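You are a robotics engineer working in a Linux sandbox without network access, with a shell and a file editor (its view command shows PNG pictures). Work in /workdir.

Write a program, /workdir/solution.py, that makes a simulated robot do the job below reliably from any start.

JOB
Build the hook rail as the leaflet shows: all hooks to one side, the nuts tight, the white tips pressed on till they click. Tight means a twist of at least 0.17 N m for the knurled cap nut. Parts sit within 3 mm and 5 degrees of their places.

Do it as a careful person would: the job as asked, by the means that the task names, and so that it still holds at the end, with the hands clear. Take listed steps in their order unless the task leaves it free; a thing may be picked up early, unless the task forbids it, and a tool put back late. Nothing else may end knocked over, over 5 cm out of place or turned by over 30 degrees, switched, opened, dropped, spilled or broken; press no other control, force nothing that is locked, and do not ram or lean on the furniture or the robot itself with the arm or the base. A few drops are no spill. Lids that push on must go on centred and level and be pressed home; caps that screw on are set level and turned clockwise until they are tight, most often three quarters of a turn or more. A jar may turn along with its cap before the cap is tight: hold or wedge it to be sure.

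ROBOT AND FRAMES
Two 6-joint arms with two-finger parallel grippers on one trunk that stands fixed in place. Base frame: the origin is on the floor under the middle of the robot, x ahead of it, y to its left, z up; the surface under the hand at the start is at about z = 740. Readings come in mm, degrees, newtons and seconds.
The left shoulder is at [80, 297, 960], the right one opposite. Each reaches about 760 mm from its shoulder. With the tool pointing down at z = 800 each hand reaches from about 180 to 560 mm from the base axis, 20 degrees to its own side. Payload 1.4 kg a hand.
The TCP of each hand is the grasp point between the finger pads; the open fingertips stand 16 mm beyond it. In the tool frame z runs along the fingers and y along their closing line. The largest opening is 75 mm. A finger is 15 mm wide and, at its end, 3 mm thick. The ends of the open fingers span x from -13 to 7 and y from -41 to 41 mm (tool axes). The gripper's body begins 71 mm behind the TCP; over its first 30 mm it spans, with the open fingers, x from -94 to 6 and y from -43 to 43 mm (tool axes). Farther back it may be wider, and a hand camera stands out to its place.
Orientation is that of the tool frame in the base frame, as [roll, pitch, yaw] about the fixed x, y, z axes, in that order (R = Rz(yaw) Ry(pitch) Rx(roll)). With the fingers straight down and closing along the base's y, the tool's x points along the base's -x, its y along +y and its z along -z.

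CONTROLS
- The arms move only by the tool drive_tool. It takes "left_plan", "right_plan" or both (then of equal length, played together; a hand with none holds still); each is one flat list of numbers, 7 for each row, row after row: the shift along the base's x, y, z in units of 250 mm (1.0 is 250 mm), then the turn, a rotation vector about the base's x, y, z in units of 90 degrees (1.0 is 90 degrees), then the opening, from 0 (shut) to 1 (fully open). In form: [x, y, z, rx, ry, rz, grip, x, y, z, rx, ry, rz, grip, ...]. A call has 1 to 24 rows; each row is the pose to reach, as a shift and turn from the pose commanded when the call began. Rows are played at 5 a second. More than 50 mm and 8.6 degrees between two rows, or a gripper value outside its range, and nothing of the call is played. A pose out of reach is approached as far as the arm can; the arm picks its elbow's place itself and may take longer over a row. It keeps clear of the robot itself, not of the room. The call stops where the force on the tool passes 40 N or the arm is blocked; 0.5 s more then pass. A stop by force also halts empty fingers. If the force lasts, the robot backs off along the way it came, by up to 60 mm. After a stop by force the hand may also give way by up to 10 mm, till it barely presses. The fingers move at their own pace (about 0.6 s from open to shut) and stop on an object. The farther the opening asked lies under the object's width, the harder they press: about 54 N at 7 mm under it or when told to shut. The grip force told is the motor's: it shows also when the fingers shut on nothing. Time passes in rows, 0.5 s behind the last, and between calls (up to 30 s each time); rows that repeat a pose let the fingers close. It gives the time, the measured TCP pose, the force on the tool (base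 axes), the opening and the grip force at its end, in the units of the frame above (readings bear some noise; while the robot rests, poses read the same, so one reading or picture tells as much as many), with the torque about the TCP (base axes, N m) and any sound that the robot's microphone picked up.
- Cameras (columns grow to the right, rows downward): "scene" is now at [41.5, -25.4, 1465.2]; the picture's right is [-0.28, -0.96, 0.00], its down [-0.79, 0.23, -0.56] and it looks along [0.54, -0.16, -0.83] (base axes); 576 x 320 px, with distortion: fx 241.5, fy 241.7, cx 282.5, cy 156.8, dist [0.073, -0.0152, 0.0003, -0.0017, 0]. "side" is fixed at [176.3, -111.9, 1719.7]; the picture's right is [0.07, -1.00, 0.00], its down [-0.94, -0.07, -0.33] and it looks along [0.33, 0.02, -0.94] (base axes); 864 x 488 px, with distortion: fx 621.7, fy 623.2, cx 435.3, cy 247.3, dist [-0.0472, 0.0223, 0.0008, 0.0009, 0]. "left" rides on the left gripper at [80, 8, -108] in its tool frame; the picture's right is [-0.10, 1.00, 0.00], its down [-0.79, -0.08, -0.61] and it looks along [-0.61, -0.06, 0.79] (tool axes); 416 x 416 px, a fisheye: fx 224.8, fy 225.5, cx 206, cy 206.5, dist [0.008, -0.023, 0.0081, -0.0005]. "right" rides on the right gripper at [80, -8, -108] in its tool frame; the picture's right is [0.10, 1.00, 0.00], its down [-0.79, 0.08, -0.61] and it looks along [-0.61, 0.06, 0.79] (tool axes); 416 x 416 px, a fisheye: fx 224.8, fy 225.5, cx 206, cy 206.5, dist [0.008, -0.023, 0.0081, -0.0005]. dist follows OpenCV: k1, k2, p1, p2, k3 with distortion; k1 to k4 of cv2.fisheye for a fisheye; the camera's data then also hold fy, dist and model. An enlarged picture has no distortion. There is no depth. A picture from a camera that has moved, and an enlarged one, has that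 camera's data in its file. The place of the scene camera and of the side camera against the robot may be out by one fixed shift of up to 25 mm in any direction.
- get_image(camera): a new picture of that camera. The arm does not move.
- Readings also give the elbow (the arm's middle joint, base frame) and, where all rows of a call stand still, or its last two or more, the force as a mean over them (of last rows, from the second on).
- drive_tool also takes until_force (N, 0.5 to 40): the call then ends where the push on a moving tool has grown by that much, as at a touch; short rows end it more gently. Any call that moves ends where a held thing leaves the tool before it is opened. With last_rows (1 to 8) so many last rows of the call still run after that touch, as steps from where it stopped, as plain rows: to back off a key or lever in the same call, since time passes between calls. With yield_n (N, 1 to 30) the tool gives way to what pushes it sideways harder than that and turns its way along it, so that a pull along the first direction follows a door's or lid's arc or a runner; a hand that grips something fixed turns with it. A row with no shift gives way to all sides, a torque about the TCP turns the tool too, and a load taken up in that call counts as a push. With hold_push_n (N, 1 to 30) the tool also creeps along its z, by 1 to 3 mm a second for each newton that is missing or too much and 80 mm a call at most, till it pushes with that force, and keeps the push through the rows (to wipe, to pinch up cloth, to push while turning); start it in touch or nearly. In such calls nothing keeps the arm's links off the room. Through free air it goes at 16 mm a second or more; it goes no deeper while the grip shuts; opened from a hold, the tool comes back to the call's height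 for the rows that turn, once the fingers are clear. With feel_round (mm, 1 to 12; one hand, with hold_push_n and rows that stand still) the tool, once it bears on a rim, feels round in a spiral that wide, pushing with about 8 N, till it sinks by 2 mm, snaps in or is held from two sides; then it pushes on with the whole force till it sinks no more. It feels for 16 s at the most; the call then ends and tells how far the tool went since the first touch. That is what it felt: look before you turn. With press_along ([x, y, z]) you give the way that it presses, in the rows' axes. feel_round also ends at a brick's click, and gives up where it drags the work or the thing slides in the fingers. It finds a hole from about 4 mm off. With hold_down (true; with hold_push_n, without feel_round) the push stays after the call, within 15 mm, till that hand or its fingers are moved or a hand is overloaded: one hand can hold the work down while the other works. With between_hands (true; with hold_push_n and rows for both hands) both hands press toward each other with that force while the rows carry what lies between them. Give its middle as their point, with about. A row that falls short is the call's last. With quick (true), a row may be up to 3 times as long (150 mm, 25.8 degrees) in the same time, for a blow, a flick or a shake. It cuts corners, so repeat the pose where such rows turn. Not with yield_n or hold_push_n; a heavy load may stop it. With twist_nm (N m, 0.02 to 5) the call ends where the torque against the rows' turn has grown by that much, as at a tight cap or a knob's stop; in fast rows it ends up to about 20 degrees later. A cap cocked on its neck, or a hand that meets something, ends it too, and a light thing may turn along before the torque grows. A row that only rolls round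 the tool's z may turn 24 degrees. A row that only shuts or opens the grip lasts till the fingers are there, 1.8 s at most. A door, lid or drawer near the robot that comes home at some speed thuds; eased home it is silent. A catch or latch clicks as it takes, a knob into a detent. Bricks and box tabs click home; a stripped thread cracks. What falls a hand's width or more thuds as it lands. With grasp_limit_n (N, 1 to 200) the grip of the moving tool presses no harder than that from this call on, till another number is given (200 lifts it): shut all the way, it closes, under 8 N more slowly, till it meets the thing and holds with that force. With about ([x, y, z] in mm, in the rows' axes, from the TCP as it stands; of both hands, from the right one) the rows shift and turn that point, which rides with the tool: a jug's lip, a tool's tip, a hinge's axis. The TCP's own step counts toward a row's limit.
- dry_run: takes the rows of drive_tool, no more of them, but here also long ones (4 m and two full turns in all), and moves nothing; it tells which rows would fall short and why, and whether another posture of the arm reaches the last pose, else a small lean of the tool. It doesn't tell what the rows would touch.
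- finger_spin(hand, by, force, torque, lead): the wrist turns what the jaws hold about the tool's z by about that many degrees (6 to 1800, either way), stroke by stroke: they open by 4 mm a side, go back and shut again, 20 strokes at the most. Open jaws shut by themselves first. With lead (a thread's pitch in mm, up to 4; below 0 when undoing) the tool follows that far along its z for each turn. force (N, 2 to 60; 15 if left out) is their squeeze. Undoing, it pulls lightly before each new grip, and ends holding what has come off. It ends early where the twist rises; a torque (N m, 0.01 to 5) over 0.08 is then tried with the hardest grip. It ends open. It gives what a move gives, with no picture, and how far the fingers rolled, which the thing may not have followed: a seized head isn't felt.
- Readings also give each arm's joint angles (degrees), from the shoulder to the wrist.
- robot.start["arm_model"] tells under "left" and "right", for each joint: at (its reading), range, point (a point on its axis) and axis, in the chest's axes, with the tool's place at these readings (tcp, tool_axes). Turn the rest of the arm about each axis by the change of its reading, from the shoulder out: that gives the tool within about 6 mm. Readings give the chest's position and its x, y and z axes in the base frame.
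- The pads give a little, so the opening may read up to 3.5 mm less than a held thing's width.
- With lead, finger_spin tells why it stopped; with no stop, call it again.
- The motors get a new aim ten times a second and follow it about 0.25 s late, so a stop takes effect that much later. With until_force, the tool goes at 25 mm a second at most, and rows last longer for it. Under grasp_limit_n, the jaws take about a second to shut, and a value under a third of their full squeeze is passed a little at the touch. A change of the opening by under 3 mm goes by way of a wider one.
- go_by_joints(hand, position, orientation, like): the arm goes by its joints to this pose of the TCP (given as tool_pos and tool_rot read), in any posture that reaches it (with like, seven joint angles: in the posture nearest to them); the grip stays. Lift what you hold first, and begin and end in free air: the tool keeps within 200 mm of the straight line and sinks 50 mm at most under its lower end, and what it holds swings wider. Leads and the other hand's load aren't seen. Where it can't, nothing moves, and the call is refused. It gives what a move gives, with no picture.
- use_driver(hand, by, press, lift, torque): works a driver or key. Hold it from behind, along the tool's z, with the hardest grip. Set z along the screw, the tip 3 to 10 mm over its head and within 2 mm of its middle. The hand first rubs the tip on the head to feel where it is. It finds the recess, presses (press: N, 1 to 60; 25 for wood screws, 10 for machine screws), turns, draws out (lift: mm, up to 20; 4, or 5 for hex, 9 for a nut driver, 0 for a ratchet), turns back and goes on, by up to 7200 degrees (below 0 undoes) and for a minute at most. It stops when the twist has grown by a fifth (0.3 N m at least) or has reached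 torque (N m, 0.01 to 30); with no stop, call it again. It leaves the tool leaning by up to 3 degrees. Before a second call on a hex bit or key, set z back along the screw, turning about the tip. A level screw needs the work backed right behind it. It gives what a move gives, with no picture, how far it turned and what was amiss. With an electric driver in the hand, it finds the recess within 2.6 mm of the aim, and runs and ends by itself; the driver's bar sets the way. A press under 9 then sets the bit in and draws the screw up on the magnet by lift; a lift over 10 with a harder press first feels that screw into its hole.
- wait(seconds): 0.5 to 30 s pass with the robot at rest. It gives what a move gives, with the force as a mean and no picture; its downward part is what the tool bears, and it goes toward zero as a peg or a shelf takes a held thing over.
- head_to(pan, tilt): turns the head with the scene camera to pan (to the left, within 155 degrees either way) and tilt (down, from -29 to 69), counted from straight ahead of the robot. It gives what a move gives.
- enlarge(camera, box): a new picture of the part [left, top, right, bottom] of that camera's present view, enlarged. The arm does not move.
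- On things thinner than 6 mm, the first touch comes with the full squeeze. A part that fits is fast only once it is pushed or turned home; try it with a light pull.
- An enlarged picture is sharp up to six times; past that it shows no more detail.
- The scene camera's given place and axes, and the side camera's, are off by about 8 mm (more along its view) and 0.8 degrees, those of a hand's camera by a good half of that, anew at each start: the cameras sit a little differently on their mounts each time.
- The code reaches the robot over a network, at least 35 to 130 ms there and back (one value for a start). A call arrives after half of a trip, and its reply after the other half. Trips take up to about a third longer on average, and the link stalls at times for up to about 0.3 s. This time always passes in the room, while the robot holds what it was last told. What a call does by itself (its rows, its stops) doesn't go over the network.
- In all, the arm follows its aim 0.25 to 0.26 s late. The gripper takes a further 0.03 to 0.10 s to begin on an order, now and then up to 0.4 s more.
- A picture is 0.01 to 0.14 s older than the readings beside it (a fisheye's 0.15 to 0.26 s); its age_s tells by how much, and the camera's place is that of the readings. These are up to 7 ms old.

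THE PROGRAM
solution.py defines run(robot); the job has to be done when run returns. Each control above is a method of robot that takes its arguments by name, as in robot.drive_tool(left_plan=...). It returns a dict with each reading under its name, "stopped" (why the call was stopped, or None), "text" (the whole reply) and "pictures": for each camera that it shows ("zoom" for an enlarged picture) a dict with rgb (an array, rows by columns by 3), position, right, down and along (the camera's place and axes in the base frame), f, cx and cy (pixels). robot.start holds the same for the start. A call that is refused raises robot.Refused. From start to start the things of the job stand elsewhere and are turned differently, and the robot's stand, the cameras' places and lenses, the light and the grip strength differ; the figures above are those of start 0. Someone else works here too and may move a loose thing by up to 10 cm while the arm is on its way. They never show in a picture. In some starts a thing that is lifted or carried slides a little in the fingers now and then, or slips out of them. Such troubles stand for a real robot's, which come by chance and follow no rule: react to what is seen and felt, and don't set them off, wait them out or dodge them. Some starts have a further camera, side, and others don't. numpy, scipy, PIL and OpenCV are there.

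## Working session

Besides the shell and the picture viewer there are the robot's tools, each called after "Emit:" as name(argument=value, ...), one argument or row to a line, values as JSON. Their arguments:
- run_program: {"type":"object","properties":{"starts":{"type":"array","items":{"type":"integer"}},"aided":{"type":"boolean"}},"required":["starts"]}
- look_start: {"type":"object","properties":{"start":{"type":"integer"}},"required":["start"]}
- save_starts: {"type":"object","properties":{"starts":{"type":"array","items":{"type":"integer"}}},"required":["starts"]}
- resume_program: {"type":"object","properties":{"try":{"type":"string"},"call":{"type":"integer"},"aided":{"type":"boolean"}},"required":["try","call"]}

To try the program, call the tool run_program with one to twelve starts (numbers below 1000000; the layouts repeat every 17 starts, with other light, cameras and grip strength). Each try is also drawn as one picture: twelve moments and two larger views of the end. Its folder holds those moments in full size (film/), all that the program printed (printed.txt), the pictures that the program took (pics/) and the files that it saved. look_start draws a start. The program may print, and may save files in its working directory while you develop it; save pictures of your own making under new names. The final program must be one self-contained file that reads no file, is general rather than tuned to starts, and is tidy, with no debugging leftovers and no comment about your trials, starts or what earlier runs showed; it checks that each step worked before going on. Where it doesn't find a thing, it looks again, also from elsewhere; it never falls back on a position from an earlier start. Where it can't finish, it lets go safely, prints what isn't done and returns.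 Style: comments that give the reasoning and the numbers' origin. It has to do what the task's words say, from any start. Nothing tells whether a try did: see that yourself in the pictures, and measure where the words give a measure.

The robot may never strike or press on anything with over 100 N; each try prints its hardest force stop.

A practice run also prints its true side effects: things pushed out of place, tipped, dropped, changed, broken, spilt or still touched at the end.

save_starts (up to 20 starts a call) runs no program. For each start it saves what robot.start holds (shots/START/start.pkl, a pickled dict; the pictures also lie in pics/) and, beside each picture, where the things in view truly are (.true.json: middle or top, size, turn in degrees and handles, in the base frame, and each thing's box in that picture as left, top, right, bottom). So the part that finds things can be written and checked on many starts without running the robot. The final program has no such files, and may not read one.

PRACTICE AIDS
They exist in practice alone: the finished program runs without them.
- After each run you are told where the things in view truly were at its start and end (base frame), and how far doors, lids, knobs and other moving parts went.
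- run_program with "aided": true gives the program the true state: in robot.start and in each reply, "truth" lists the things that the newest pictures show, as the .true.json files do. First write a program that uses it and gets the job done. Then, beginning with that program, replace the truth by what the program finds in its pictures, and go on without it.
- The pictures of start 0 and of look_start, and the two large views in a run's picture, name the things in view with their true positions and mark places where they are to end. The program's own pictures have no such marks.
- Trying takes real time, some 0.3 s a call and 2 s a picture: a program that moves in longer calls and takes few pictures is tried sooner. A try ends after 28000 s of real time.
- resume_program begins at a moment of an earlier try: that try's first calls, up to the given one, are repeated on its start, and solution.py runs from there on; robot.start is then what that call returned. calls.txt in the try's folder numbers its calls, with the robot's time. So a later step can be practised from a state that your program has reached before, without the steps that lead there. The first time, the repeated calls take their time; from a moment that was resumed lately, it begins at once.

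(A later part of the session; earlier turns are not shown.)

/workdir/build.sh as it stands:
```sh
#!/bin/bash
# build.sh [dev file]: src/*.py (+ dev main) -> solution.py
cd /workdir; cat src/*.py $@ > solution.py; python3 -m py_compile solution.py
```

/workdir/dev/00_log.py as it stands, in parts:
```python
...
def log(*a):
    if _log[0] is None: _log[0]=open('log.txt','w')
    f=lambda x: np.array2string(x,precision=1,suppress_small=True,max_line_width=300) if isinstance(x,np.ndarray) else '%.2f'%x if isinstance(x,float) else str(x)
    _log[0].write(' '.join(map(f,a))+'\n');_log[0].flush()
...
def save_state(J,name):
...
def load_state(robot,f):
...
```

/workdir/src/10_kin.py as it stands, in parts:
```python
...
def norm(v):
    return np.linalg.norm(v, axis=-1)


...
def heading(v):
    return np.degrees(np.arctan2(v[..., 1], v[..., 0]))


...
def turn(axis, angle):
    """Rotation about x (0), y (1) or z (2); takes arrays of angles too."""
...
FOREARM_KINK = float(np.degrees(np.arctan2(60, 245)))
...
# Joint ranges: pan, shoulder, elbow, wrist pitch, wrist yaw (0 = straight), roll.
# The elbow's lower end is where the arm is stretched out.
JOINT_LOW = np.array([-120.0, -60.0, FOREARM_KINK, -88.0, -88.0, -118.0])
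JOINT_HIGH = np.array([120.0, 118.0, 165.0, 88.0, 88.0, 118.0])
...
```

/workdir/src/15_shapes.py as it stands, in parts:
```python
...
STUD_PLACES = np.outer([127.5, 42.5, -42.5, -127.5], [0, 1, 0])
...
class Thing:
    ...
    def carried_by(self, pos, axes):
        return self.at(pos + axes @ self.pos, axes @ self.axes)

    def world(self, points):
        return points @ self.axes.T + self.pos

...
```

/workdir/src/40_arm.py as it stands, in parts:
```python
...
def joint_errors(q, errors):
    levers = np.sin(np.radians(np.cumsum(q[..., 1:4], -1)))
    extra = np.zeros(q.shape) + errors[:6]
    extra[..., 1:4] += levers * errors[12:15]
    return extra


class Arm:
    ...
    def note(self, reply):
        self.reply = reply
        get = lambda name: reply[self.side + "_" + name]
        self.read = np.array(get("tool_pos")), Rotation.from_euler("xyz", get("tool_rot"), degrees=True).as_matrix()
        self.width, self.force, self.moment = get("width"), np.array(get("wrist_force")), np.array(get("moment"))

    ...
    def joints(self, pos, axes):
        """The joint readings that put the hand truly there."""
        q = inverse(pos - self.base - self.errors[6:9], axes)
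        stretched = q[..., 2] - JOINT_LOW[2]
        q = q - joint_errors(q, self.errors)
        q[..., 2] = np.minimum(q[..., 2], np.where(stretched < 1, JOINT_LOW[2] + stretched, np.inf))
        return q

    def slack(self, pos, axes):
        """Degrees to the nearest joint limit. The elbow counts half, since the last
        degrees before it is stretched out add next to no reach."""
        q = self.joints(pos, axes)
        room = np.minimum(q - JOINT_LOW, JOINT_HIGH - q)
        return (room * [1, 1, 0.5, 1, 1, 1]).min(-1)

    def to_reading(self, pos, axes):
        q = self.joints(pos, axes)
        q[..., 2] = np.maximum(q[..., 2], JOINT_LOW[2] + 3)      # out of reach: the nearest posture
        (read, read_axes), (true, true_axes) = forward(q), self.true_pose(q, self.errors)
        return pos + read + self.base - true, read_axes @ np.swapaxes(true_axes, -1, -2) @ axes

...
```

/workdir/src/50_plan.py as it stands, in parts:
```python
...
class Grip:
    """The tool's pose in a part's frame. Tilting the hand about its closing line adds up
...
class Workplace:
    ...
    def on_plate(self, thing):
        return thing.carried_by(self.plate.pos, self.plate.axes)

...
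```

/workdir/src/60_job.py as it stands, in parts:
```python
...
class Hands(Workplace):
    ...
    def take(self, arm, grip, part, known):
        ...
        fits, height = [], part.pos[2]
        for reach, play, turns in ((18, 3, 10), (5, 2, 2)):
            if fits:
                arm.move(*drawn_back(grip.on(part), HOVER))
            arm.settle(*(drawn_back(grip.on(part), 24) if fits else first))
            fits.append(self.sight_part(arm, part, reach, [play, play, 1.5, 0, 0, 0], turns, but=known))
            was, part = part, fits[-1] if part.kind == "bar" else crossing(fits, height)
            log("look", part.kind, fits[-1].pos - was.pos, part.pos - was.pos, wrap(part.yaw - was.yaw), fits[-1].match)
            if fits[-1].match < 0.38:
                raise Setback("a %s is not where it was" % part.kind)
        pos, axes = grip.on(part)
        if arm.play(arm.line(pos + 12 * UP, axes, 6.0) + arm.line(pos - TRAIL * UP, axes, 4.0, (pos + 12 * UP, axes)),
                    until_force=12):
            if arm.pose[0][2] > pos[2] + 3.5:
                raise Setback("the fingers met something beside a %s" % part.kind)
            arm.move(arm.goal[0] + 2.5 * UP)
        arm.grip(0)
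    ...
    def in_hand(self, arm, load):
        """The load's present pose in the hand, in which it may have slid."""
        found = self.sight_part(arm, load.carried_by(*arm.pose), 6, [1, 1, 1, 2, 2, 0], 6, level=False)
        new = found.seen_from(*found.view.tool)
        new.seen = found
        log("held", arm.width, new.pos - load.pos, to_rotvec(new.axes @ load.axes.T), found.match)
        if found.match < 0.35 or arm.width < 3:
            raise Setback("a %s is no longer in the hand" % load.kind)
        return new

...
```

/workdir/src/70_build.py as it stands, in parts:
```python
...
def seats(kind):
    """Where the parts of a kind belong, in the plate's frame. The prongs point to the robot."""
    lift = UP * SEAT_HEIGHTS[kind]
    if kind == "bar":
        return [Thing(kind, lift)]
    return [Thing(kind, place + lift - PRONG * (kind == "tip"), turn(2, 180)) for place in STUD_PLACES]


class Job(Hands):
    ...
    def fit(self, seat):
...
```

```bash
cd /workdir && cat src/70_build.py dev/00_log.py dev/e2.py lib.py mont.py lay.py tplan.py
```

```text
# ---------------------------------------------------------------- building the rail

# The leaflet's steps, and how high over the table each part's foot ends up.
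SEAT_HEIGHTS = dict(spacer=6.0, bar=22.0, hook=24.0, nut=40.0, tip=52.0)
# How far each goes down from where its underside would meet the top of its stud or prong.
SEAT_DEPTHS = dict(spacer=48.0, bar=32.0, hook=26.0, nut=14.0, tip=12.0)
# Where to try next if it doesn't slip on, along and across the line of sight. The chamfers
# catch from about 1.2 mm, and along that line the camera errs most.
PECKS = [(0, 0), (1.5, 0), (-1.5, 0), (0, 1.5), (0, -1.5), (3, 0), (-3, 0), (1.7, 1.7), (-1.7, -1.7), (1.7, -1.7), (-1.7, 1.7)]
FITTING_TILTS = [tilt for tilt in TILTS if tilt <= 30]


def seats(kind):
    """Where the parts of a kind belong, in the plate's frame. The prongs point to the robot."""
    lift = UP * SEAT_HEIGHTS[kind]
    if kind == "bar":
        return [Thing(kind, lift)]
    return [Thing(kind, place + lift - PRONG * (kind == "tip"), turn(2, 180)) for place in STUD_PLACES]


class Job(Hands):

    def fetch(self, seat):
        """Take a part for this seat into the right hand; one out of its reach is brought nearer first."""
        target, kind, arm = [(0, self.on_plate(seat))], seat.kind, self.right
        part = min((p for p in self.loose if p.kind == kind), key=lambda p: norm(p.pos - arm.base))
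        for _ in range(3):
            plan = self.transfer(arm, part, target, grips(kind, FITTING_TILTS))
            if plan:
                grip, start, end = plan
                log("== fetch", kind, grip.tilt, grip.turned, grip.roll, part.pos, end.yaw, arm.reply["time_s"])
                self.park(self.left)
                return grip, self.take(arm, grip, start, part), end
            part = self.bring_nearer(part)
        raise Setback("no grip suits")

    def bring_nearer(self, part):
        spots = self.free_spots(part, self.right)
        for arm, other in ((self.right, self.left), (self.left, self.right)):
            plan = self.transfer(arm, part, spots, grips(part.kind, prong=True))
            if plan:
                grip, start, end = plan
                log("== relay", arm.side, part.kind, grip.hold, grip.tilt, grip.turned, part.pos, end.pos)
                self.park(other)
                if not arm.sightings:
                    self.calibrate(arm)
                return self.set_down(arm, self.take(arm, grip, start, part), end, grip.opening)
        raise Setback("a %s is out of reach" % part.kind)

    def fitted_at(self, kind, place):
        return min((part for part in self.fitted if part.kind == kind), key=lambda part: norm((part.pos - place)[:2]))

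    def find_pin(self, load, top, reach, rise=1.5):
        """Where the right hand's camera sees the top of the stud or prong that is expected
        at `top`; for the bar, the middle between the studs' tops. Gives the rail's yaw too."""
        arm = self.right
        cover = [load.carried_by(*arm.pose)]
        if load.kind == "bar":
            spot = UP * STUD_TOP
            found = self.look_along(arm, self.plate.at(top - spot), reach, [2, 2, rise, 0.1, 0.1, 0.5], cover=cover + self.fitted)
        elif load.kind == "tip":
            spot, hook = PRONG + UP * PRONG_TOP, self.fitted_at("hook", top)
            found = self.look(arm, hook.at(top - hook.axes @ spot), reach, [2, 2, rise, 0.1, 0.1, 2], range(-4, 5, 2), but=hook, cover=cover)
        else:
            spot = UP * STUD_TOP
            found = self.look(arm, Thing("stud", top - spot, self.plate.axes), reach, [2, 2, rise, 0.1, 0.1, 0], cover=cover)
        log("pin", found.world(spot) - top, found.match)
        if found.match < 0.3:
            raise Setback("the place for a %s is not in sight" % load.kind)
        return found.world(spot), found.yaw

    def line_up(self, load, seat, place):
        """Find out how the load lies to its stud or prong. Gives the hand's pose at which
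        the load's hole is right on the top of it."""
        arm, kind = self.right, load.kind
        mouth = UP * 4 * (kind == "hook")          # a hook's lips hang 4 mm under its saddle
        top = self.plate.world(seat.pos * [1, 1, 0] + UP * (SEAT_HEIGHTS["hook"] + PRONG_TOP if kind == "tip" else STUD_TOP))
        meeting = lambda: holding(load, place.at(top - mouth))
        pos, axes = meeting()
        # Bar and hook hide the stud, so they look from beside it.
        across = unit(axes[:, 1] * [1, 1, 0])
        across *= np.sign(across @ (arm.base - pos))
        hover = pos + 18 * UP + across * dict(bar=40, hook=34).get(kind, 0), axes
        self.travel(arm, hover, load)
        arm.settle(*hover)
        load = self.in_hand(arm, load)
        top, yaw = self.find_pin(load, top, 10)
        if kind == "bar":
            place = place.at(place.pos, turn(2, yaw))
        else:
            # One picture leaves open how far away the load is. Resting its rim on the
            # top tells its height, and with that its place along the line of sight.
            pos, axes = meeting()
            arm.move(pos + across * (5.5 if kind == "tip" else 7) + 8 * UP, axes, step=15.0)
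            if not arm.lower(16):
                raise Setback("a %s met nothing where its place was seen" % kind)
            rise = top[2] - load.carried_by(*arm.pose).world(mouth)[2]
            log("touch", rise, arm.force)
            load = raised(load.seen, rise).seen_from(*load.seen.view.tool)
            arm.move(arm.goal[0] + 6 * UP)
        pos, axes = meeting()
        arm.settle(pos + 5 * UP, axes)
        if kind in ROUND:
            top = self.find_pin(load, top, 2.5, 0.1)[0]
        return load, meeting()

    def slip_on(self, kind, meeting):
        """Lower the load as far as it goes; gives the depth it has reached. Rubbing about for
        the hole would only drag the plate along, so after a miss the hand lifts and tries beside."""
        arm, (pos, axes) = self.right, meeting
        along, across = flat(heading(axes[:, 0]) + 180), unit(axes[:, 1] * [1, 1, 0])
        depth = lambda: pos[2] - arm.pose[0][2]
        for ahead, aside in PECKS:
            over = pos + ahead * along + aside * across + 5 * UP
            if ahead or aside or norm((over - arm.goal[0])[:2]) > 0.4:
                arm.settle(over, axes)
            arm.lower(5 + SEAT_DEPTHS[kind] + 4, 6)
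            log("peck", ahead, aside, "depth", depth(), (arm.pose[0] - pos)[:2], arm.force)
            if depth() > 5:
                break
            arm.move(arm.goal[0] * [1, 1, 0] + UP * over[2])
        else:
            raise Setback("a %s would not go on" % kind)
        # A hole that leans on its stud catches at the ledge under the thread; a shake frees it.
        for attempt in range(4 if kind not in ("nut", "tip") else 0):
            if depth() > SEAT_DEPTHS[kind] - 3:
                break
            here = arm.goal[0] + 2 * UP
            arm.play([(here + flat(120.0 * k + 90 * attempt) * 2.5 * 0.8 ** k, axes) for k in range(6)]
                     + [(here + flat(120.0 * attempt) * 0.8 * (attempt > 0), axes)])
            arm.lower(SEAT_DEPTHS[kind] - depth() + 4, 9)
            log("shake", depth(), (arm.pose[0] - pos)[:2], arm.force)
        return depth()

    def fit(self, seat):
        arm = self.right
        grip, load, place = self.fetch(seat)
        load, meeting = self.line_up(load, seat, place)
        depth = self.slip_on(seat.kind, meeting)
        self.last = grip, load, Thing("stud", *meeting)
        if seat.kind in ("nut", "tip"):
            return
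        if depth < SEAT_DEPTHS[seat.kind] - 6:
            raise Setback("not seated")
        self.release(arm, grip.opening)
        self.fitted.append(self.on_plate(seat))


_log=[None,0,None]
def log(*a):
    if _log[0] is None: _log[0]=open('log.txt','w')
    f=lambda x: np.array2string(x,precision=1,suppress_small=True,max_line_width=300) if isinstance(x,np.ndarray) else '%.2f'%x if isinstance(x,float) else str(x)
    _log[0].write(' '.join(map(f,a))+'\n');_log[0].flush()
def show(view,things,name,cover=()):
    import pickle
    im=(255*(np.clip(view.rgb,0,255)/255.)**.7).astype(np.uint8)
    for t in things:
        for x,y in outline(view,t,1.,cover)[1]: im[int(round(y)),int(round(x))]=(255,0,0)
    cv2.putText(im,'%d %s '%(_log[1],name)+' '.join('%.2f'%t.match for t in things),(3,14),0,.5,(0,255,255),1)
    cv2.imwrite('v%03d_%s.jpg'%(_log[1],name),im[...,::-1],[1,92])
    pickle.dump((dict(view.__dict__),[(t.kind,t.pos,t.axes) for t in things],[(t.kind,t.pos,t.axes,getattr(t,'opening',None)) for t in cover]),open('v%03d_%s.pkl'%(_log[1],name),'wb'))
    _log[1]+=1
def save_state(J,name):
    import pickle
    T=lambda t:(t.kind,t.pos,t.axes)
    d=dict(plate=T(J.plate),loose=[T(t) for t in J.loose],fitted=[T(t) for t in J.fitted],head_error=J.head_error,start=J.robot.start,
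        arms={a.side:dict(errors=a.errors,mount=a.mount,aim=a.aim,opening=a.opening,sightings=a.sightings,read=a.read,width=a.width,reply={k:v for k,v in a.reply.items() if k!='pictures'}) for a in (J.right,J.left)},
        leaflet=J.leaflet and (J.leaflet.pos,J.leaflet.axes,J.leaflet.solids[0].corners),map=(J.map.grey,dict(J.map.view.__dict__,rgb=J.map.view.rgb.astype(np.uint8))))
    if hasattr(J,'last'):
        g=J.last[0];d['last']=((g.hold,g.tilt,g.turned,g.roll),T(J.last[1]),T(J.last[2]))
    pickle.dump(d,open(name+'.pkl','wb'));log('STATE',name,J.right.reply['time_s'],'call',J.robot.n,J.robot.T)
def load_state(robot,f):
    import pickle
    d=pickle.load(open(f,'rb'));robot=Timed(robot);robot.start=d['start'];J=Job(robot)
    J.plate=Thing(*d['plate']);J.loose=[Thing(*t) for t in d['loose']];J.fitted=[Thing(*t) for t in d['fitted']];J.head_error=d['head_error']
    for a in (J.right,J.left): a.__dict__.update(d['arms'][a.side])
    J.leaflet=d['leaflet'] and Thing('leaflet',*d['leaflet'][:2],[Hull(d['leaflet'][2])])
    J.map=Survey.__new__(Survey);J.map.grey=d['map'][0];J.map.view=View.__new__(View);J.map.view.__dict__.update(d['map'][1])
    if 'last' in d: J.last=Grip(*d['last'][0]),Thing(*d['last'][1]),Thing(*d['last'][2])
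    return J
class Timed:
    def __init__(s,r): s.__dict__.update(r=r,T={},n=0)
    def __setattr__(s,k,v): s.__dict__[k]=v
    def __getattr__(s,k):
        import time
        f=getattr(s.r,k)
        if k in ('start','Refused'): return f
        def g(**a):
            t=time.time();r=f(**a);e=s.T.setdefault(k,[0,0]);e[0]+=1;e[1]+=round(time.time()-t,1);s.n+=1;return r
        return g

def run(robot):
    J=Job(Timed(robot));J.survey();J.calibrate(J.right)
    try:
        for kind in ('spacer','bar','hook','nut'):
            for seat in seats(kind):
                for k in range(3):
                    try: J.fit(seat);break
                    except Setback as e:
                        log('SETBACK',e,J.right.reply['stopped'])
                        if 'not where' not in str(e): return
                        pl=J.plate;J.survey();J.plate=pl
                if kind=='nut': save_state(J,'nut');return
            save_state(J,kind)
    except Exception:
        import traceback;log(traceback.format_exc())
import glob,pickle,json,sys
for f in sorted(glob.glob('/workdir/src/*.py')): exec(compile(open(f).read(),f,'exec'))
from PIL import Image
class Fake:
    def __init__(s,start): s.start=start
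def load_pic(png):
    d=json.load(open(png[:-4]+'.json'));d['rgb']=np.array(Image.open(png).convert('RGB'));return d
def sheet(ims,cols,out='/workdir/pics/m.png',scale=1):
    ims=[cv2.resize(np.ascontiguousarray(i),None,fx=scale,fy=scale,interpolation=cv2.INTER_AREA if scale<1 else cv2.INTER_CUBIC) for i in ims]
    h=max(i.shape[0] for i in ims);w=max(i.shape[1] for i in ims)
    W=np.zeros((h*((len(ims)+cols-1)//cols),w*min(cols,len(ims)),3),np.uint8)
    for k,i in enumerate(ims): W[h*(k//cols):h*(k//cols)+i.shape[0],w*(k%cols):w*(k%cols)+i.shape[1]]=i
    Image.fromarray(W).save(out)
def draw(view,things,cover=(),gamma=.7,text='',step=.8,up=1):
    im=(255*(view.rgb/255.)**gamma).astype(np.uint8)
    if up!=1: im=cv2.resize(im,None,fx=up,fy=up,interpolation=cv2.INTER_CUBIC)
    for t in things:
        for x,y in (outline(view,t,step,cover)[1]+.5)*up-.5:
            im[int(round(y)),int(round(x))]=(255,0,0)
    cv2.putText(im,text,(3,14),0,.45,(0,255,255),1)
    return im
np.set_printoptions(linewidth=200,suppress=True)
def tune(D,shape,p0,steps,rounds=3):
    """D: [views, thing, spread, cover]; joint Gauss-Newton by coordinate probing"""
    p=np.array(p0,float);steps=np.array(steps,float)
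    def ev(p,keep=False):
        S=shape(p);c=0
        for e in D:
            r=refine(e[0],Thing(e[1].kind,e[1].pos,e[1].axes,S),e[2],cover=e[3]);c+=getattr(r,'soft',0)
            if keep: e[1]=r
        return c/len(D)
    for k in range(rounds):
        ev(p,True);c0=ev(p)
        for i in range(len(p)):
            for sg in (1,-1):
                moved=False
                while True:
                    q=p.copy();q[i]+=sg*steps[i];c=ev(q)
                    if c<=c0: break
                    p,c0,moved=q,c,True
                if moved: break
        print(k,p.round(2),round(c0,4),flush=True);steps*=.55
    ev(p,True)
    return p
def log(*a): pass
def show(*a,**k): pass
def load_view(f):
    d,th,cov=pickle.load(open(f,'rb'));v=View.__new__(View);v.__dict__.update(d)
    return v,[Thing(*t) for t in th if t[0] in SHAPES],cov
import sys
from PIL import Image, ImageDraw
def mont(files,out,cols=3,scale=1.0):
    ims=[Image.open(f).convert('RGB') for f in files]
    ims=[i.resize((int(i.width*scale),int(i.height*scale)),Image.LANCZOS) for i in ims]
    w=max(i.width for i in ims);h=max(i.height for i in ims)
    W=Image.new('RGB',(w*min(cols,len(ims)),h*((len(ims)+cols-1)//cols)))
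    for k,(i,f) in enumerate(zip(ims,files)):
        ImageDraw.Draw(i).text((2,2),f.split('/')[-1][:-4],fill=(255,255,0))
        W.paste(i,(w*(k%cols),h*(k//cols)))
    W.save(out)
if __name__=='__main__':
    mont(sys.argv[3:],'/workdir/pics/m.png',int(sys.argv[1]),float(sys.argv[2]))
import pickle,json,glob,numpy as np
from PIL import Image
for s in range(17):
    d=pickle.load(open(f'shots/{s}/start.pkl','rb'))
    th={}
    for f in glob.glob(f'shots/{s}/pics/*.true.json'):
        for t in json.load(open(f))['things']:
            th[(t['name'],tuple(t['centre']))]=t
    print(s,list(d['pictures']),d['head pan, tilt'],d['left_tool_pos'],d['right_tool_pos'],d['chest position'],len(th))
    for n in ['wall plate','face bar','rail spacer','rail hook','knurled cap nut','hook tip']:
        print('   ',n,[(*map(int,t['centre']),int(t['yaw'])) for k,t in th.items() if k[0]==n], set(tuple(t['size']) for k,t in th.items() if k[0]==n))
    print('   other',[t for k,t in th.items() if k[0] not in ['wall plate','face bar','rail spacer','rail hook','knurled cap nut','hook tip']])
ims=[Image.open(f'shots/{s}/pics/000_scene.png') for s in range(17)]
for j in range(2):
    W=Image.new('RGB',(576*3,320*3))
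    for i,im in enumerate(ims[j*9:j*9+9]): W.paste(im,(576*(i%3),320*(i//3)))
    W.save(f'pics/scenes{j}.png')
from lib import *
import time
W=pickle.load(open('/tmp/worlds.pkl','rb'))
SEAT=dict(spacer=6,bar=22,hook=24,nut=40,tip=52)
for s in map(int,sys.argv[1:]):
    w=W[s];d=pickle.load(open(f'runs/007_start{s}/data.pkl','rb'));R,L=Arm(Fake(d['start']),'right'),Arm(Fake(d['start']),'left')
    R.errors[6:9]=L.errors[6:9]=w['off']
    P=Workplace();P.map=Survey([View(t) for t in d['tiles']])
    T=[Thing(*t) for t in w['things']];P.plate=T[-2];bar=T[-1];P.loose=T[:-2]+[bar];P.leaflet=Thing('leaflet',*w['leaf'][:2],[Hull(np.unique(w['leaf'][2],axis=0))])
    t0=time.time();print('start',s,end=' ')
    for kind in ('spacer','bar','hook','nut','tip'):
        out=[]
        for k in range(1 if kind=='bar' else 4):
            loc=Thing(kind,STUD_PLACES[k]*(kind!='bar')+UP*SEAT[kind]-(PRONG if kind=='tip' else 0),turn(2,180*(kind!='bar')));tg=loc.carried_by(P.plate.pos,P.plate.axes)
            c=sorted([p for p in P.loose if p.kind==kind],key=lambda p:norm(p.pos-R.base))
            if not c: continue
            part=c[0];txt=''
            for n in range(3):
                r=P.transfer(R,part,[(0,tg)],grips(kind,[t for t in TILTS if t<=30]))
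                if r: txt+='F%d'%r[0].tilt+('(%d,%d)'%(r[0].turned,r[0].roll) if kind=='bar' else '');break
                if kind=='bar': txt+='NONE';break
                sp=P.free_spots(part,R)
                for A in (R,L):
                    r=P.transfer(A,part,sp,grips(kind,prong=True))
                    if r: break
                if not r: txt+='NONE'+str(part.pos.round());break
                txt+='%s%s%d>'%(A.side[0],'p'*(r[0].hold=='prong'),r[0].tilt);P.loose.remove(part);part=r[2];P.loose.append(part)
            P.loose.remove(part);P.fitted.append(loc);out.append(txt)
        print('|',kind,*out,end=' ')
    print(round(time.time()-t0),flush=True)
```

```bash
cd /workdir/runs/013_start3 && ls | head -20; tail -25 log.txt | cut -c1-250; sed -n 84,100p calls.txt | cut -c1-600; ls film; ls ..
```

```text
calls.txt
film
film.png
log.txt
pics
printed.txt
solution.py
v000_fingers.jpg
v000_fingers.pkl
v001_fingers.jpg
v001_fingers.pkl
v002_plate.jpg
v002_plate.pkl
v003_stud.jpg
v003_stud.pkl
v004_stud.jpg
v004_stud.pkl
v005_stud.jpg
v005_stud.pkl
v006_stud.jpg
table [358.2  40.9 757.5] [-0.4  0.6  0.9]
table [ 299.5 -201.   758.6] [1.9 1.1 3. ]
table [ 399.2 -501.1  759.1] [ 1.6 -1.3  2.1]
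cal [ 0.  -0.3  1.6  1.6 -1.8  2.8 19.8 -0.2  2.1 -0.   0.1 -0.4  0.3  0.3  0.7] [ 432.4 -156.8  737.7] [0.7 0.6 1.  1.3 1.4 0.4 0.3 0.4 0.3 0.6 1.3 0.5 0.6 0.4 1.  0.9 1.2 1.1 1.3 1.  1.2 1.1 0.8] [-1.1 -0.1  1.6]
== fetch spacer 0 0.00 0.00 [338.2 -48.7 740. ] 40.10 89.40
  settle [ 0.3  0.1 -1.4] [ 0.2  0.2 -0.2]
look spacer [-1.2  1.5 -2.1] [-2.   1.1 -0.3] 0.00 0.79
  settle [-1.  -0.8 -1. ] [-0.1  0.2  0.1]
look spacer [ 0.6  0.8 -1.1] [0.  0.1 0.1] 0.00 0.86
shut 17.40 [-0.2 -0.3  3.2] [-0.3  0.3 -0.4]
held 17.40 [1.5 0.2 3. ] [-0.   1.8  0. ] 0.98
  settle [0.3 1.  1.1] [ 0.1 -0.1  0.1]
held 17.40 [ 0.1  0.1 -0.2] [-0.1  0.1  0.1] 0.95
pin [2.4 2.  0.2] 0.65
touch 1.63 [-4.1 -2.5  0.6]
  settle [-0.4 -0.7 -1.2] [-0.1  0.2 -0.1]
pin [ 0.9 -0.5  0. ] 0.69
  settle [1.3 1.1 1.2] [ 0.2 -0.3  0. ]
peck 0 0 depth -0.37 [1.1 1.1] [-3.5 -3.   0.6]
  settle [-0.1 -0.7 -1.9] [-0.1 -0.1  0.1]
peck 1.50 0 depth 2.15 [ 0.2 -0.8] [ 0.  -0.2  0.8]
  settle [-0.6 -1.  -2. ] [-0.3  0.3 -0.1]
peck -1.50 0 depth 48.03 [-1.5 -0.9] [2.2 2.5 2.2]
== fetch spacer 0 0.00 0.00 [341.5 114.1 740. ] 30.10 138.30
SETBACK the right hand was stopped on its way stopped in row 3 (right hand): the force on the tool passed its limit at 40 N (the readings are from after the stop); the commanded pose is now the measured one
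84 123.9 s drive_tool
85 126.8 s drive_tool
86 128.4 s drive_tool
87 129.1 s drive_tool
88 132.1 s drive_tool
89 135.9 s drive_tool
90 136.9 s drive_tool
91 138.3 s drive_tool
92 142.5 s drive_tool
93 144.0 s drive_tool
00_0s.png
01_10s.png
02_30s.png
03_42s.png
04_55s.png
05_66s.png
06_80s.png
07_95s.png
08_109s.png
09_122s.png
10_136s.png
11_144s.png
002_start0
003_start0
004_start0
004_start1
004_start10
004_start3
005_start0
005_start3
006_start0
006_start3
007_start0
007_start1
007_start10
007_start11
007_start13
007_start14
007_start16
007_start2
007_start4
007_start5
007_start6
007_start7
008_start0
008_start14
008_start7
009_start0
009_start1
009_start3
010_start1
011_start0
011_start1
011_start3
012_start1
012_start3
012_start6
012_start8
013_start1
013_start3
```

```bash
cd /workdir/runs/013_start1 && cat log.txt | cut -c1-200 | tail -150
```

```text
held 17.70 [-1.7  0.4  1.7] [-0.3  0.7 -0. ] 0.91
  settle [-0.6 -0.3 -1.4] [-0.2  0.1  0. ]
held 17.70 [-0.   0.1  0.1] [-0.2  0.1 -0. ] 0.93
pin [1.3 1.  0.9] 0.63
touch 2.01 [ 0.  -0.8  1.7]
  settle [-0.8 -0.1 -0.7] [-0.   0.1  0. ]
pin [-0.1 -0.3  0. ] 0.76
peck 0 0 depth 47.48 [-0.7 -0.8] [ 0.2 -0.9  1.5]
== fetch spacer 0 0.00 0.00 [415.6  18.3 740. ] 20.93 131.30
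  settle [ 0.5  0.5 -0.1] [ 0.2 -0.3  0. ]
look spacer [ 1.1 -0.5 -1.9] [ 1.1 -1.4 -0.3] 0.00 0.73
  settle [-0.2  0.4 -0.7] [ 0.  -0.1  0. ]
look spacer [ 0.1  1.4 -2.5] [ 0.2  0.5 -0.9] 0.00 0.84
shut 18.70 [-0.2  0.   1.5] [-0.2 -0.6 -0.6]
held 18.70 [-1.5  0.4  1.8] [-0.8  0.4 -0. ] 0.80
  settle [-0.4 -0.1 -0.8] [0.2 0.1 0.1]
held 18.40 [-0.1  0.   0.3] [ 0.1  0.1 -0.1] 0.91
pin [ 0.8 -0.   0.2] 0.61
touch 1.92 [-0.4 -0.1  0.4]
  settle [-0.7 -1.1 -1. ] [-0.   0.2  0.1]
pin [0.6 0.5 0. ] 0.63
  settle [ 0.6  0.1 -0.3] [ 0.2 -0.  -0.1]
peck 0 0 depth 47.59 [-1.  -0.5] [-1.2 -0.5  1.6]
== fetch spacer 0 0.00 0.00 [531.6 -56.2 740. ] 10.93 171.50
  settle [-0.8  0.1 -0.9] [-0.2  0.3  0. ]
look spacer [ 1.1  3.9 -0.9] [ 0.8  4.2 -0.1] 0.00 0.45
  settle [0.4 0.  0.4] [-0.  -0.2 -0.1]
look spacer [ 3.3 -2.1 -5. ] [ 2.  -1.1 -2.8] 0.00 0.81
shut 18.70 [-4.9 -1.4  0. ] [1.5 1.  0. ]
held 18.70 [-2.8  0.3  3. ] [ 0.3  0.2 -0. ] 0.83
  settle [-0.9 -0.2 -1.1] [-0.1  0.2  0. ]
held 18.70 [-0.2  0.1  0.4] [-0.3  0.2 -0.1] 0.90
pin [0.2 0.6 0.1] 0.59
touch 1.66 [-0.4 -0.4  1.4]
  settle [ 1.2 -0.3 -0. ] [ 0.2 -0.2 -0.1]
pin [ 0.4 -0.9  0. ] 0.61
  settle [ 1.2  0.2 -0.3] [ 0.   0.1 -0. ]
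peck 0 0 depth 47.57 [-0.3  0.2] [-0.5  0.7  1.7]
== fetch spacer -10 0.00 0.00 [452.9  77.6 740. ] -9.07 212.30
  settle [-0.1 -1.1 -2.2] [-0.3  0.2 -0.2]
look spacer [ 2.3  1.  -2.2] [ 1.6  1.4 -0.3] 0.00 0.70
  settle [ 0.3 -0.8 -0.7] [-0.2  0.1  0. ]
look spacer [ 1.3  0.4 -2.3] [ 0.8  0.2 -1.5] 0.00 0.77
shut 18.70 [-2.7 -1.8  1.1] [1.1 2.2 0.9]
held 18.70 [2.  0.4 1.5] [-0.5  0.5 -0.1] 0.87
  settle [-0.   0.5  0.3] [0.1 0.2 0.1]
held 18.70 [-0.1 -0.   0.3] [ 0.1  0.4 -0. ] 0.89
pin [-0.3 -0.1  0.3] 0.52
touch 1.36 [-2.4  0.4  0.8]
  settle [-0.7  0.4 -1.4] [0.1 0.2 0.2]
pin [-0.2  0.7  0. ] 0.45
  settle [-0.3  1.  -1. ] [0.  0.2 0.1]
peck 0 0 depth 48.20 [-0.5 -0.4] [0.8 0.  1.2]
STATE spacer 253.00 call 151 {'drive_tool': [94, 225.40000000000003], 'head_to': [1, 0.8], 'get_image': [2, 2.7], 'enlarge': [54, 48.899999999999984]}
== fetch bar 0 90 0 [ 465.4 -130.1  754. ] 0.93 253.00
  settle [0.7 0.6 0.3] [ 0.1 -0.1 -0. ]
look bar [ 1.7 -0.9 -3.2] [ 1.7 -0.9 -3.2] 0.14 0.73
  settle [ 0.6  0.4 -0.2] [-0.1  0.2 -0.1]
look bar [ 0.7 -0.7  0.8] [ 0.7 -0.7  0.8] -0.08 0.83
shut 29.60 [-0.4 -0.5  0.6] [-0.6 -0.3 -0.8]
held 29.60 [-0.9  0.2  0.7] [-0.5 -0.4 -0. ] 0.72
  settle [-1.5  0.6 -1.1] [0.3 0.3 0. ]
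held 29.60 [-0.1  0.  -0. ] [-0.5 -0.   0. ] 0.66
pin [ 0.7 -2.2 -0.2] 0.63
  settle [-0.1  1.7 -0.3] [0.3 0.2 0.1]
  settle [-0.6 -0.3 -1.3] [ 0.2  0.3 -0. ]
peck 0 0 depth 30.80 [-0.   0.7] [-0.7 -0.3  0.8]
STATE bar 298.50 call 176 {'drive_tool': [108, 282.00000000000006], 'head_to': [1, 0.8], 'get_image': [2, 2.7], 'enlarge': [65, 63.19999999999998]}
== fetch hook 0 180 0.00 [ 230.  -340.6  740. ] -179.07 298.50
  settle [ 0.9 -0.4 -0.9] [-0.3  0.   0.1]
look hook [ 1.1  0.3 -0. ] [ 1.1  0.3 -0. ] 2.99 0.53
  settle [-0.2 -0.6 -0.4] [-0.1  0.1 -0.2]
look hook [ 0.2 -0.9 -0.1] [ 0.1 -0.6  0.4] -0.57 0.66
shut 19.00 [0.3 0.8 1.2] [-0.4  0.  -0.6]
held 19.00 [-0.1  0.4  0.2] [-0.5  1.1 -0.7] 0.60
  settle [-0.3 -0.7 -1.6] [-0.1  0.1  0.1]
held 19.00 [-0.3  0.   0.4] [0.  0.6 0.2] 0.65
pin [ 1.1 -0.   0.7] 0.70
touch 1.96 [-0.8 -0.2  1.1]
  settle [ 0.2  0.3 -2.1] [-0.2  0.  -0. ]
peck 0 0 depth 25.86 [-0.4  0.7] [2.4 1.2 2.8]
== relay right hook prong 0 280 [ 209.2 -438.7  740. ] [280.   0. 740.]
  settle [ 1.  -0.2  0.6] [-0.1  0.2 -0.1]
look hook [ 2.5  0.4 -0.1] [ 2.5  0.4 -0. ] 2.91 0.53
  settle [-0.1 -0.3  0.2] [ 0.1  0.2 -0.1]
look hook [-0.3  0.3 -0.4] [-0.2  0.1 -0.4] -0.28 0.51
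shut 6.10 [ 0.7 -1.6  6.6] [-0.3  0.5 -1.2]
held 5.80 [-0.4  0.5  0.8] [ 1.2 -1.2  0.9] 0.55
held 5.80 [-0.2  0.3  0.3] [-0.6 -0.9  0.3] 0.58
set down stopped in row 4 (right hand): the force on the tool changed by as much as was asked; the commanded pose now lies on the row's line, as far along as the tool got [-1.   0.8 -0.1]
== fetch hook 0 180 0.00 [279.    0.8 740. ] -179.07 397.20
  settle [-0.5 -0.5 -0.6] [-0.2 -0.   0.1]
look hook [ 0.6  0.3 -0.4] [ 0.4  0.3 -0.1] 0.05 0.57
  settle [ 0.2  0.4 -0.7] [-0.1 -0.2  0.1]
look hook [-0.8  0.1 -0.5] [-0.4  0.  -0.2] 0.48 0.61
shut 19.00 [0.2 0.3 1.8] [1.  0.6 0.3]
held 19.00 [-0.1  0.2  0.3] [-0.   0.2 -0.8] 0.53
  settle [1.3 0.8 0.7] [ 0.2 -0.3  0. ]
held 19.00 [-0.  -0.   0.2] [-0.8  0.   0.8] 0.59
pin [ 0.1 -0.1  0.2] 0.78
touch 0.74 [-0.6  1.   0.6]
  settle [ 0.2 -0.  -0.5] [ 0.2  0.2 -0.1]
peck 0 0 depth 25.72 [0.3 0.8] [-1.6  0.5  1.2]
== fetch hook 0 180 0.00 [ 387.  -463.3  740. ] -179.07 436.70
  settle [-1.   0.9 -0.9] [0.1 0.1 0. ]
look hook [ 3.5  3.2 -0.1] [ 3.5  3.2 -0. ] -3.47 0.39
  settle [ 0.2 -0.2  0.5] [-0.1 -0.  -0. ]
look hook [-0.6 -0.2 -1.1] [-0.4 -0.1 -0.6] 2.40 0.54
shut 19.00 [-0.6 -0.2  2.6] [-0.5 -0.2  0. ]
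held 19.00 [ 0.2 -0.1  0.9] [0.5 0.1 0.2] 0.48
  settle [ 0.2 -0.2 -0.2] [-0.1  0.1  0. ]
held 19.00 [-0.6  0.2  0.8] [-0.2 -0.3  0.3] 0.61
pin [ 0.  -0.4  0.4] 0.71
touch 0.30 [-1.  -1.5  1.5]
  settle [-0.1 -0.4 -0.6] [0.1 0.1 0.1]
peck 0 0 depth 25.61 [-0.7  0.5] [-0.8  0.1  1.7]
== fetch hook 0 165 0.00 [ 473.9 -575.2  740. ] -179.07 476.00
  settle [ 0.  -0.5  0.6] [-0.2  0.   0.1]
look hook [ 2.8  2.5 -0.3] [ 2.7  2.6 -0. ] -1.52 0.42
  settle [-1.6 -0.  -2.8] [ 0.2  0.4 -0.2]
look hook [ 1.5 -0.1 -0.2] [ 0.8 -0.7 -1.4] -0.62 0.38
SETBACK a hook is not where it was None
Traceback (most recent call last):
  File "solution.py", line 1463, in run
    try: J.fit(seat);break
         ~~~~~^^^^^^
  File "solution.py", line 1402, in fit
    grip, load, place = self.fetch(seat)
                        ~~~~~~~~~~^^^^^^
  File "solution.py", line 1298, in fetch
    return grip, self.take(arm, grip, start, part), end
                 ~~~~~~~~~^^^^^^^^^^^^^^^^^^^^^^^^
  File "solution.py", line 1212, in take
    raise Setback("a %s is not where it was" % part.kind)
<run_path>.Setback: a hook is not where it was

During handling of the above exception, another exception occurred:

Traceback (most recent call last):
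  File "solution.py", line 1467, in run
    pl=J.plate;J.survey();J.plate=pl
               ~~~~~~~~^^
  File "solution.py", line 1093, in survey
    self.plate = level(self.map.strip("plate", 62, TABLE), TABLE)
                 ~~~~~^^^^^^^^^^^^^^^^^^^^^^^^^^^^^^^^^^^^^^^^^^^
  File "solution.py", line 1092, in <lambda>
    level = lambda thing, height: thing.at(self.map.ground(self.map.view.pixels(thing.pos), height))
                                  ^^^^^^^^
AttributeError: 'NoneType' object has no attribute 'at'
```

```bash
cd /workdir/runs/013_start3 && cat printed.txt | tail; head -5 log.txt | cut -c1-900; ls pics | tail -5; python3 - <<'E'
import json,glob
f=sorted(glob.glob('/workdir/shots/3/pics/*.true.json'))
for g in f:
    for t in json.load(open(g))['things']:
        if 'scene' in g: print(t['name'],t['centre'],t['yaw'])
E
```

```text
survey [('bar', [525.0, -107.0]), ('nut', [653.0, 84.0]), ('hook', [594.0, -361.0]), ('spacer', [592.0, 22.0]), ('hook', [581.0, -497.0]), ('tip', [589.0, -153.0]), ('nut', [549.0, 127.0]), ('nut', [411.0, 97.0]), ('hook', [369.0, -584.0]), ('spacer', [377.0, 159.0]), ('spacer', [342.0, 114.0]), ('spacer', [338.0, -49.0]), ('tip', [335.0, -111.0]), ('nut', [304.0, 53.0]), ('hook', [270.0, -359.0]), ('tip', [300.0, 110.0]), ('tip', [233.0, -11.0])] [ 435.6 -156.8  740. ]
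fingers right [-5.6  0.1  0.8] 0.50
fingers right [-5.4  0.1  0.9] [ 0.1 -0.2 -0.1] 0.58
  settle [ 0.1 -0.2 -0. ] [0.1 0.  0. ]
  settle [-1.2  0.2 -0.9] [-0.2  0.5  0. ]
090_zoom.png
091_zoom.json
091_zoom.png
097_zoom.json
097_zoom.png
wall plate [430.0, -150.0, 768.0] -90.0
face bar [521.0, -100.0, 757.0] -89.0
rail spacer [334.0, -41.0, 748.0] -64.0
rail hook [279.0, -348.0, 760.0] 92.0
rail spacer [376.0, 167.0, 748.0] -37.0
rail hook [594.0, -368.0, 760.0] 31.0
rail spacer [339.0, 122.0, 748.0] 76.0
rail hook [374.0, -564.0, 760.0] 117.0
rail spacer [589.0, 28.0, 748.0] 107.0
rail hook [557.0, -483.0, 760.0] -108.0
knurled cap nut [301.0, 61.0, 751.0] -91.0
hook tip [298.0, 118.0, 748.0] -134.0
knurled cap nut [548.0, 133.0, 751.0] 55.0
hook tip [230.0, -2.0, 748.0] 136.0
knurled cap nut [653.0, 90.0, 751.0] -38.0
hook tip [331.0, -103.0, 748.0] 135.0
```

View /workdir/runs/013_start3/film/11_144s.png

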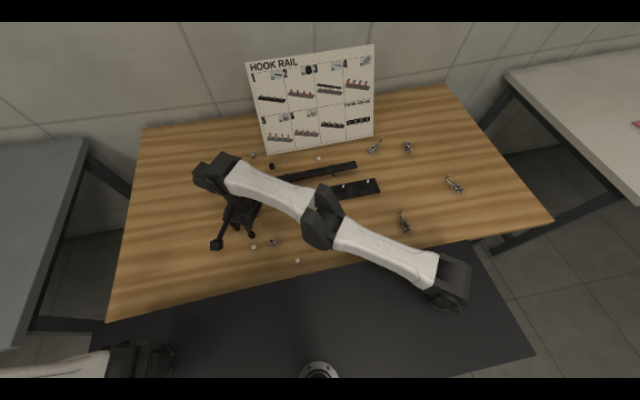

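```bash
cd /workdir && grep -n " 476.0 s\| 436.7 s" runs/013_start1/calls.txt; head -1 runs/013_start1/log.txt | cut -c1-900; cat > dev/e5.py <<'E'

def run(robot):
    s=robot.start
    log('joints',s['right_joint angles'],'force',s['right_wrist_force'],s['right_tool_pos'],s['right_tool_rot'])
    import os
    log(os.path.exists('/workdir/runs/013_start1/bar.pkl'), os.getcwd())
    # the same small radial wiggle at growing distances from full stretch
    inward=np.array([60,-300,0])-np.array(s['right_tool_pos'])*[1,1,0];inward/=np.linalg.norm(inward)
    for k in range(7):
        F=[]
        for d in (2,-2,2,-2):
            r=robot.drive_tool(right_plan=list(inward*d/250)+[0,0,0,.45])
            F.append(round(float(np.dot(r['right_wrist_force'],inward)),1))
            if r['stopped']: F.append('STOP')
        log('elbow',r['right_joint angles'],F)
        robot.drive_tool(right_plan=list(inward*(3+2*k)/250)+[0,0,0,.45])
E
./build.sh dev/00_log.py dev/e5.py
```

```text
236:236 436.7 s drive_tool
257:257 476.0 s drive_tool
survey [('bar', [465.0, -130.0]), ('nut', [583.0, 69.0]), ('spacer', [532.0, -56.0]), ('hook', [474.0, -575.0]), ('spacer', [453.0, 78.0]), ('spacer', [416.0, 18.0]), ('hook', [387.0, -463.0]), ('nut', [363.0, 219.0]), ('tip', [310.0, -262.0]), ('spacer', [286.0, 51.0]), ('tip', [277.0, -116.0]), ('hook', [209.0, -439.0]), ('hook', [230.0, -341.0]), ('nut', [232.0, -191.0]), ('nut', [223.0, -74.0]), ('tip', [202.0, -531.0]), ('tip', [172.0, -34.0])] [ 390.7 -203.9  740. ]
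```

Emit:
resume_program(
  try="013_start3",
  call=92,
)

```text
start 3: the program ran to its end; ended at 171 s after 35 calls; force stops 1, the hardest at 40 N; side effects: none; picture: runs/014_start3/film.png
truly, at the start (base frame, mm): wall plate middle [430.0, -150.0, 768.0], turned -90.0 degrees; face bar middle [521.0, -100.0, 757.0], turned -89.0 degrees; rail spacer middle [334.0, -41.0, 748.0], turned -64.0 degrees; rail hook middle [279.0, -348.0, 760.0], turned 92.0 degrees; rail spacer middle [376.0, 167.0, 748.0], turned -37.0 degrees; rail hook middle [594.0, -368.0, 760.0], turned 31.0 degrees; rail spacer middle [339.0, 122.0, 748.0], turned 76.0 degrees; rail hook middle [374.0, -564.0, 760.0], turned 117.0 degrees; rail spacer middle [589.0, 28.0, 748.0], turned 107.0 degrees; rail hook middle [557.0, -483.0, 760.0], turned -108.0 degrees; knurled cap nut middle [301.0, 61.0, 751.0], turned -91.0 degrees; hook tip middle [298.0, 118.0, 748.0], turned -134.0 degrees; knurled cap nut middle [548.0, 133.0, 751.0], turned 55.0 degrees; hook tip middle [230.0, -2.0, 748.0], turned 136.0 degrees; knurled cap nut middle [653.0, 90.0, 751.0], turned -38.0 degrees; hook tip middle [331.0, -103.0, 748.0], turned 135.0 degrees
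truly, at the end (base frame, mm): wall plate middle [430.0, -150.0, 768.0], turned -90.0 degrees; face bar middle [521.0, -100.0, 757.0], turned -89.0 degrees; rail spacer middle [431.0, -22.0, 756.0], turned -73.0 degrees; rail hook middle [279.0, -348.0, 760.0], turned 92.0 degrees; rail spacer middle [376.0, 167.0, 748.0], turned -37.0 degrees; rail hook middle [594.0, -368.0, 760.0], turned 31.0 degrees; rail spacer middle [339.0, 122.0, 748.0], turned 76.0 degrees; rail hook middle [374.0, -564.0, 760.0], turned 117.0 degrees; rail spacer middle [589.0, 28.0, 748.0], turned 107.0 degrees; rail hook middle [557.0, -483.0, 760.0], turned -108.0 degrees; knurled cap nut middle [301.0, 61.0, 751.0], turned -91.0 degrees; hook tip middle [298.0, 118.0, 748.0], turned -134.0 degrees; knurled cap nut middle [548.0, 133.0, 751.0], turned 55.0 degrees; hook tip middle [230.0, -2.0, 748.0], turned 136.0 degrees; knurled cap nut middle [653.0, 90.0, 751.0], turned -38.0 degrees; hook tip middle [331.0, -103.0, 748.0], turned 135.0 degrees
```

```bash
cd /workdir && cat runs/014_start3/log.txt
```

```text
joints [53.1, 76.9, 0.0, 19.2, 76.2, 88.4, 85.6] force [-1.6, -2.7, 0.4] [355.0, 173.1, 815.9] [172.3, -1.0, 147.7]
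True /workdir/runs/014_start3
elbow [53.0, 73.7, 0.0, 29.1, 71.5, 88.4, 85.6] [-4.0, 5.4, 'STOP', -0.8, 5.8]
elbow [53.0, 71.5, 0.0, 33.3, 69.4, 88.4, 85.6] [-5.0, 4.8, -4.8, 5.9]
elbow [53.0, 68.2, 0.0, 39.6, 66.3, 88.4, 85.6] [-4.7, 4.2, -5.4, 5.9]
elbow [52.9, 65.4, 0.0, 45.4, 63.5, 88.4, 85.6] [-5.1, 5.6, -7.5, 4.7]
elbow [52.8, 62.2, 0.0, 51.5, 60.5, 88.4, 85.5] [-4.4, 2.2, -3.6, 2.3]
elbow [52.7, 58.4, 0.0, 59.1, 57.0, 88.4, 85.4] [-4.4, 1.9, -5.1, 1.9]
elbow [52.5, 55.1, 0.0, 65.2, 54.0, 88.4, 85.3] [-4.8, 2.9, -5.2, 4.6]
```

```bash
cd /workdir
python3 - <<'E'
import re
def sub(f,a,b):
    s=open(f).read();assert s.count(a)==1,(f,a,s.count(a));open(f,'w').write(s.replace(a,b))
sub('src/10_kin.py','''# The elbow's lower end is where the arm is stretched out.
JOINT_LOW = np.array([-120.0, -60.0, FOREARM_KINK, -88.0''','''# The elbow stays bent: a stretched arm reads its joints' friction as a force of 40 N.
JOINT_LOW = np.array([-120.0, -60.0, FOREARM_KINK + 14, -88.0''')
sub('src/40_arm.py','''        stretched = q[..., 2] - JOINT_LOW[2]
        q = q - joint_errors(q, self.errors)
        q[..., 2] = np.minimum(q[..., 2], np.where(stretched < 1, JOINT_LOW[2] + stretched, np.inf))
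        return q
''','''        return q - joint_errors(q, self.errors)
''')
sub('src/40_arm.py','JOINT_LOW[2] + 3) ','FOREARM_KINK + 3) ')
sub('src/60_job.py','fits[-1].match < 0.38','fits[-1].match < 0.3')
sub('src/60_job.py','found.match < 0.35 or arm.width','found.match < 0.3 or arm.width')
E
cat > dev/e5.py <<'E'

def tr(reply,name):
    return [(t['centre'],t['yaw'])+tuple((k,v) for k,v in t.items() if k not in('name','centre','yaw','size','box','handles')) for t in reply.get('truth',{}).get('things',[]) if name in t['name']] if isinstance(reply.get('truth'),dict) else [(t['centre'],t['yaw']) for t in reply.get('truth',[]) if name in t['name']]
def run(robot):
    now=robot.start
    J=load_state(robot,'/workdir/runs/013_start1/bar.pkl');a=J.right
    J.fitted=[t for t in J.fitted]+[J.on_plate(s) for s in seats('hook')[:3]]
    J.loose=[p for p in J.loose if p.kind!='hook' or p.pos[1]<-550]
    a.note(now);a.aim=a.read;a.opening=a.width
    try:
        J.fit(seats('hook')[3]);save_state(J,'hook')
        J.fit(seats('nut')[1]);save_state(J,'nut')
        grip,load,meet=J.last
        r=robot.get_image(camera='right');log(r.get('truth'))
        nut=load.carried_by(*a.pose)
        centre=J.plate.world(STUD_PLACES[1])
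        log('nut at',nut.pos,'stud',centre)
        yaw0=heading(nut.pos-a.base)
        for tilt in range(0,36,5):
            g=Grip('nut',tilt);yaws=yaw0+np.arange(130,-131,-5)
            ok=a.slack(nut.pos+turn(2,yaws)@g.pos,turn(2,yaws)@g.axes)>5
            log(tilt,''.join('#' if o else '.' for o in ok))
    except Exception:
        import traceback;log(traceback.format_exc())
E
./build.sh dev/00_log.py dev/e5.py
```

```text
(no output)
```

Emit:
resume_program(
  try="013_start1",
  call=257,
  aided=true,
)

```text
start 1: the program ran to its end; ended at 552 s after 44 calls; force stops 0; side effects: hr nut3 is still touched; picture: runs/015_start1/film.png
truly, at the start (base frame, mm): wall plate middle [407.0, -201.0, 768.0], turned -89.0 degrees; face bar middle [483.0, -127.0, 757.0], turned -89.0 degrees; rail spacer middle [433.0, 20.0, 748.0], turned -17.0 degrees; rail hook middle [242.0, -442.0, 760.0], turned 63.0 degrees; rail spacer middle [548.0, -53.0, 748.0], turned -172.0 degrees; rail hook middle [492.0, -555.0, 760.0], turned -179.0 degrees; rail spacer middle [303.0, 52.0, 748.0], turned -90.0 degrees; rail hook middle [408.0, -443.0, 760.0], turned 168.0 degrees; rail spacer middle [470.0, 80.0, 748.0], turned 111.0 degrees; rail hook middle [239.0, -350.0, 760.0], turned -34.0 degrees; knurled cap nut middle [241.0, -71.0, 751.0], turned 38.0 degrees; hook tip middle [295.0, -113.0, 748.0], turned -74.0 degrees; knurled cap nut middle [600.0, 71.0, 751.0], turned -148.0 degrees; hook tip middle [190.0, -32.0, 748.0], turned -166.0 degrees; knurled cap nut middle [380.0, 220.0, 751.0], turned 11.0 degrees; hook tip middle [221.0, -525.0, 748.0], turned -110.0 degrees
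truly, at the end (base frame, mm): wall plate middle [407.0, -201.0, 768.0], turned -89.0 degrees; face bar middle [408.0, -201.0, 767.0], turned -89.0 degrees; rail spacer middle [407.0, -158.0, 756.0], turned -106.0 degrees; rail hook middle [392.0, -158.0, 786.0], turned -90.0 degrees; rail spacer middle [409.0, -243.0, 756.0], turned -82.0 degrees; rail hook middle [394.0, -329.0, 786.0], turned -88.0 degrees; rail spacer middle [406.0, -73.0, 756.0], turned -122.0 degrees; rail hook middle [393.0, -243.0, 786.0], turned -89.0 degrees; rail spacer middle [410.0, -328.0, 756.0], turned 172.0 degrees; rail hook middle [390.0, -73.0, 786.0], turned -90.0 degrees; knurled cap nut middle [241.0, -71.0, 751.0], turned 38.0 degrees; hook tip middle [295.0, -113.0, 748.0], turned -74.0 degrees; knurled cap nut middle [600.0, 71.0, 751.0], turned -148.0 degrees; hook tip middle [190.0, -32.0, 748.0], turned -166.0 degrees; knurled cap nut middle [380.0, 220.0, 751.0], turned 11.0 degrees; hook tip middle [221.0, -525.0, 748.0], turned -110.0 degrees
```

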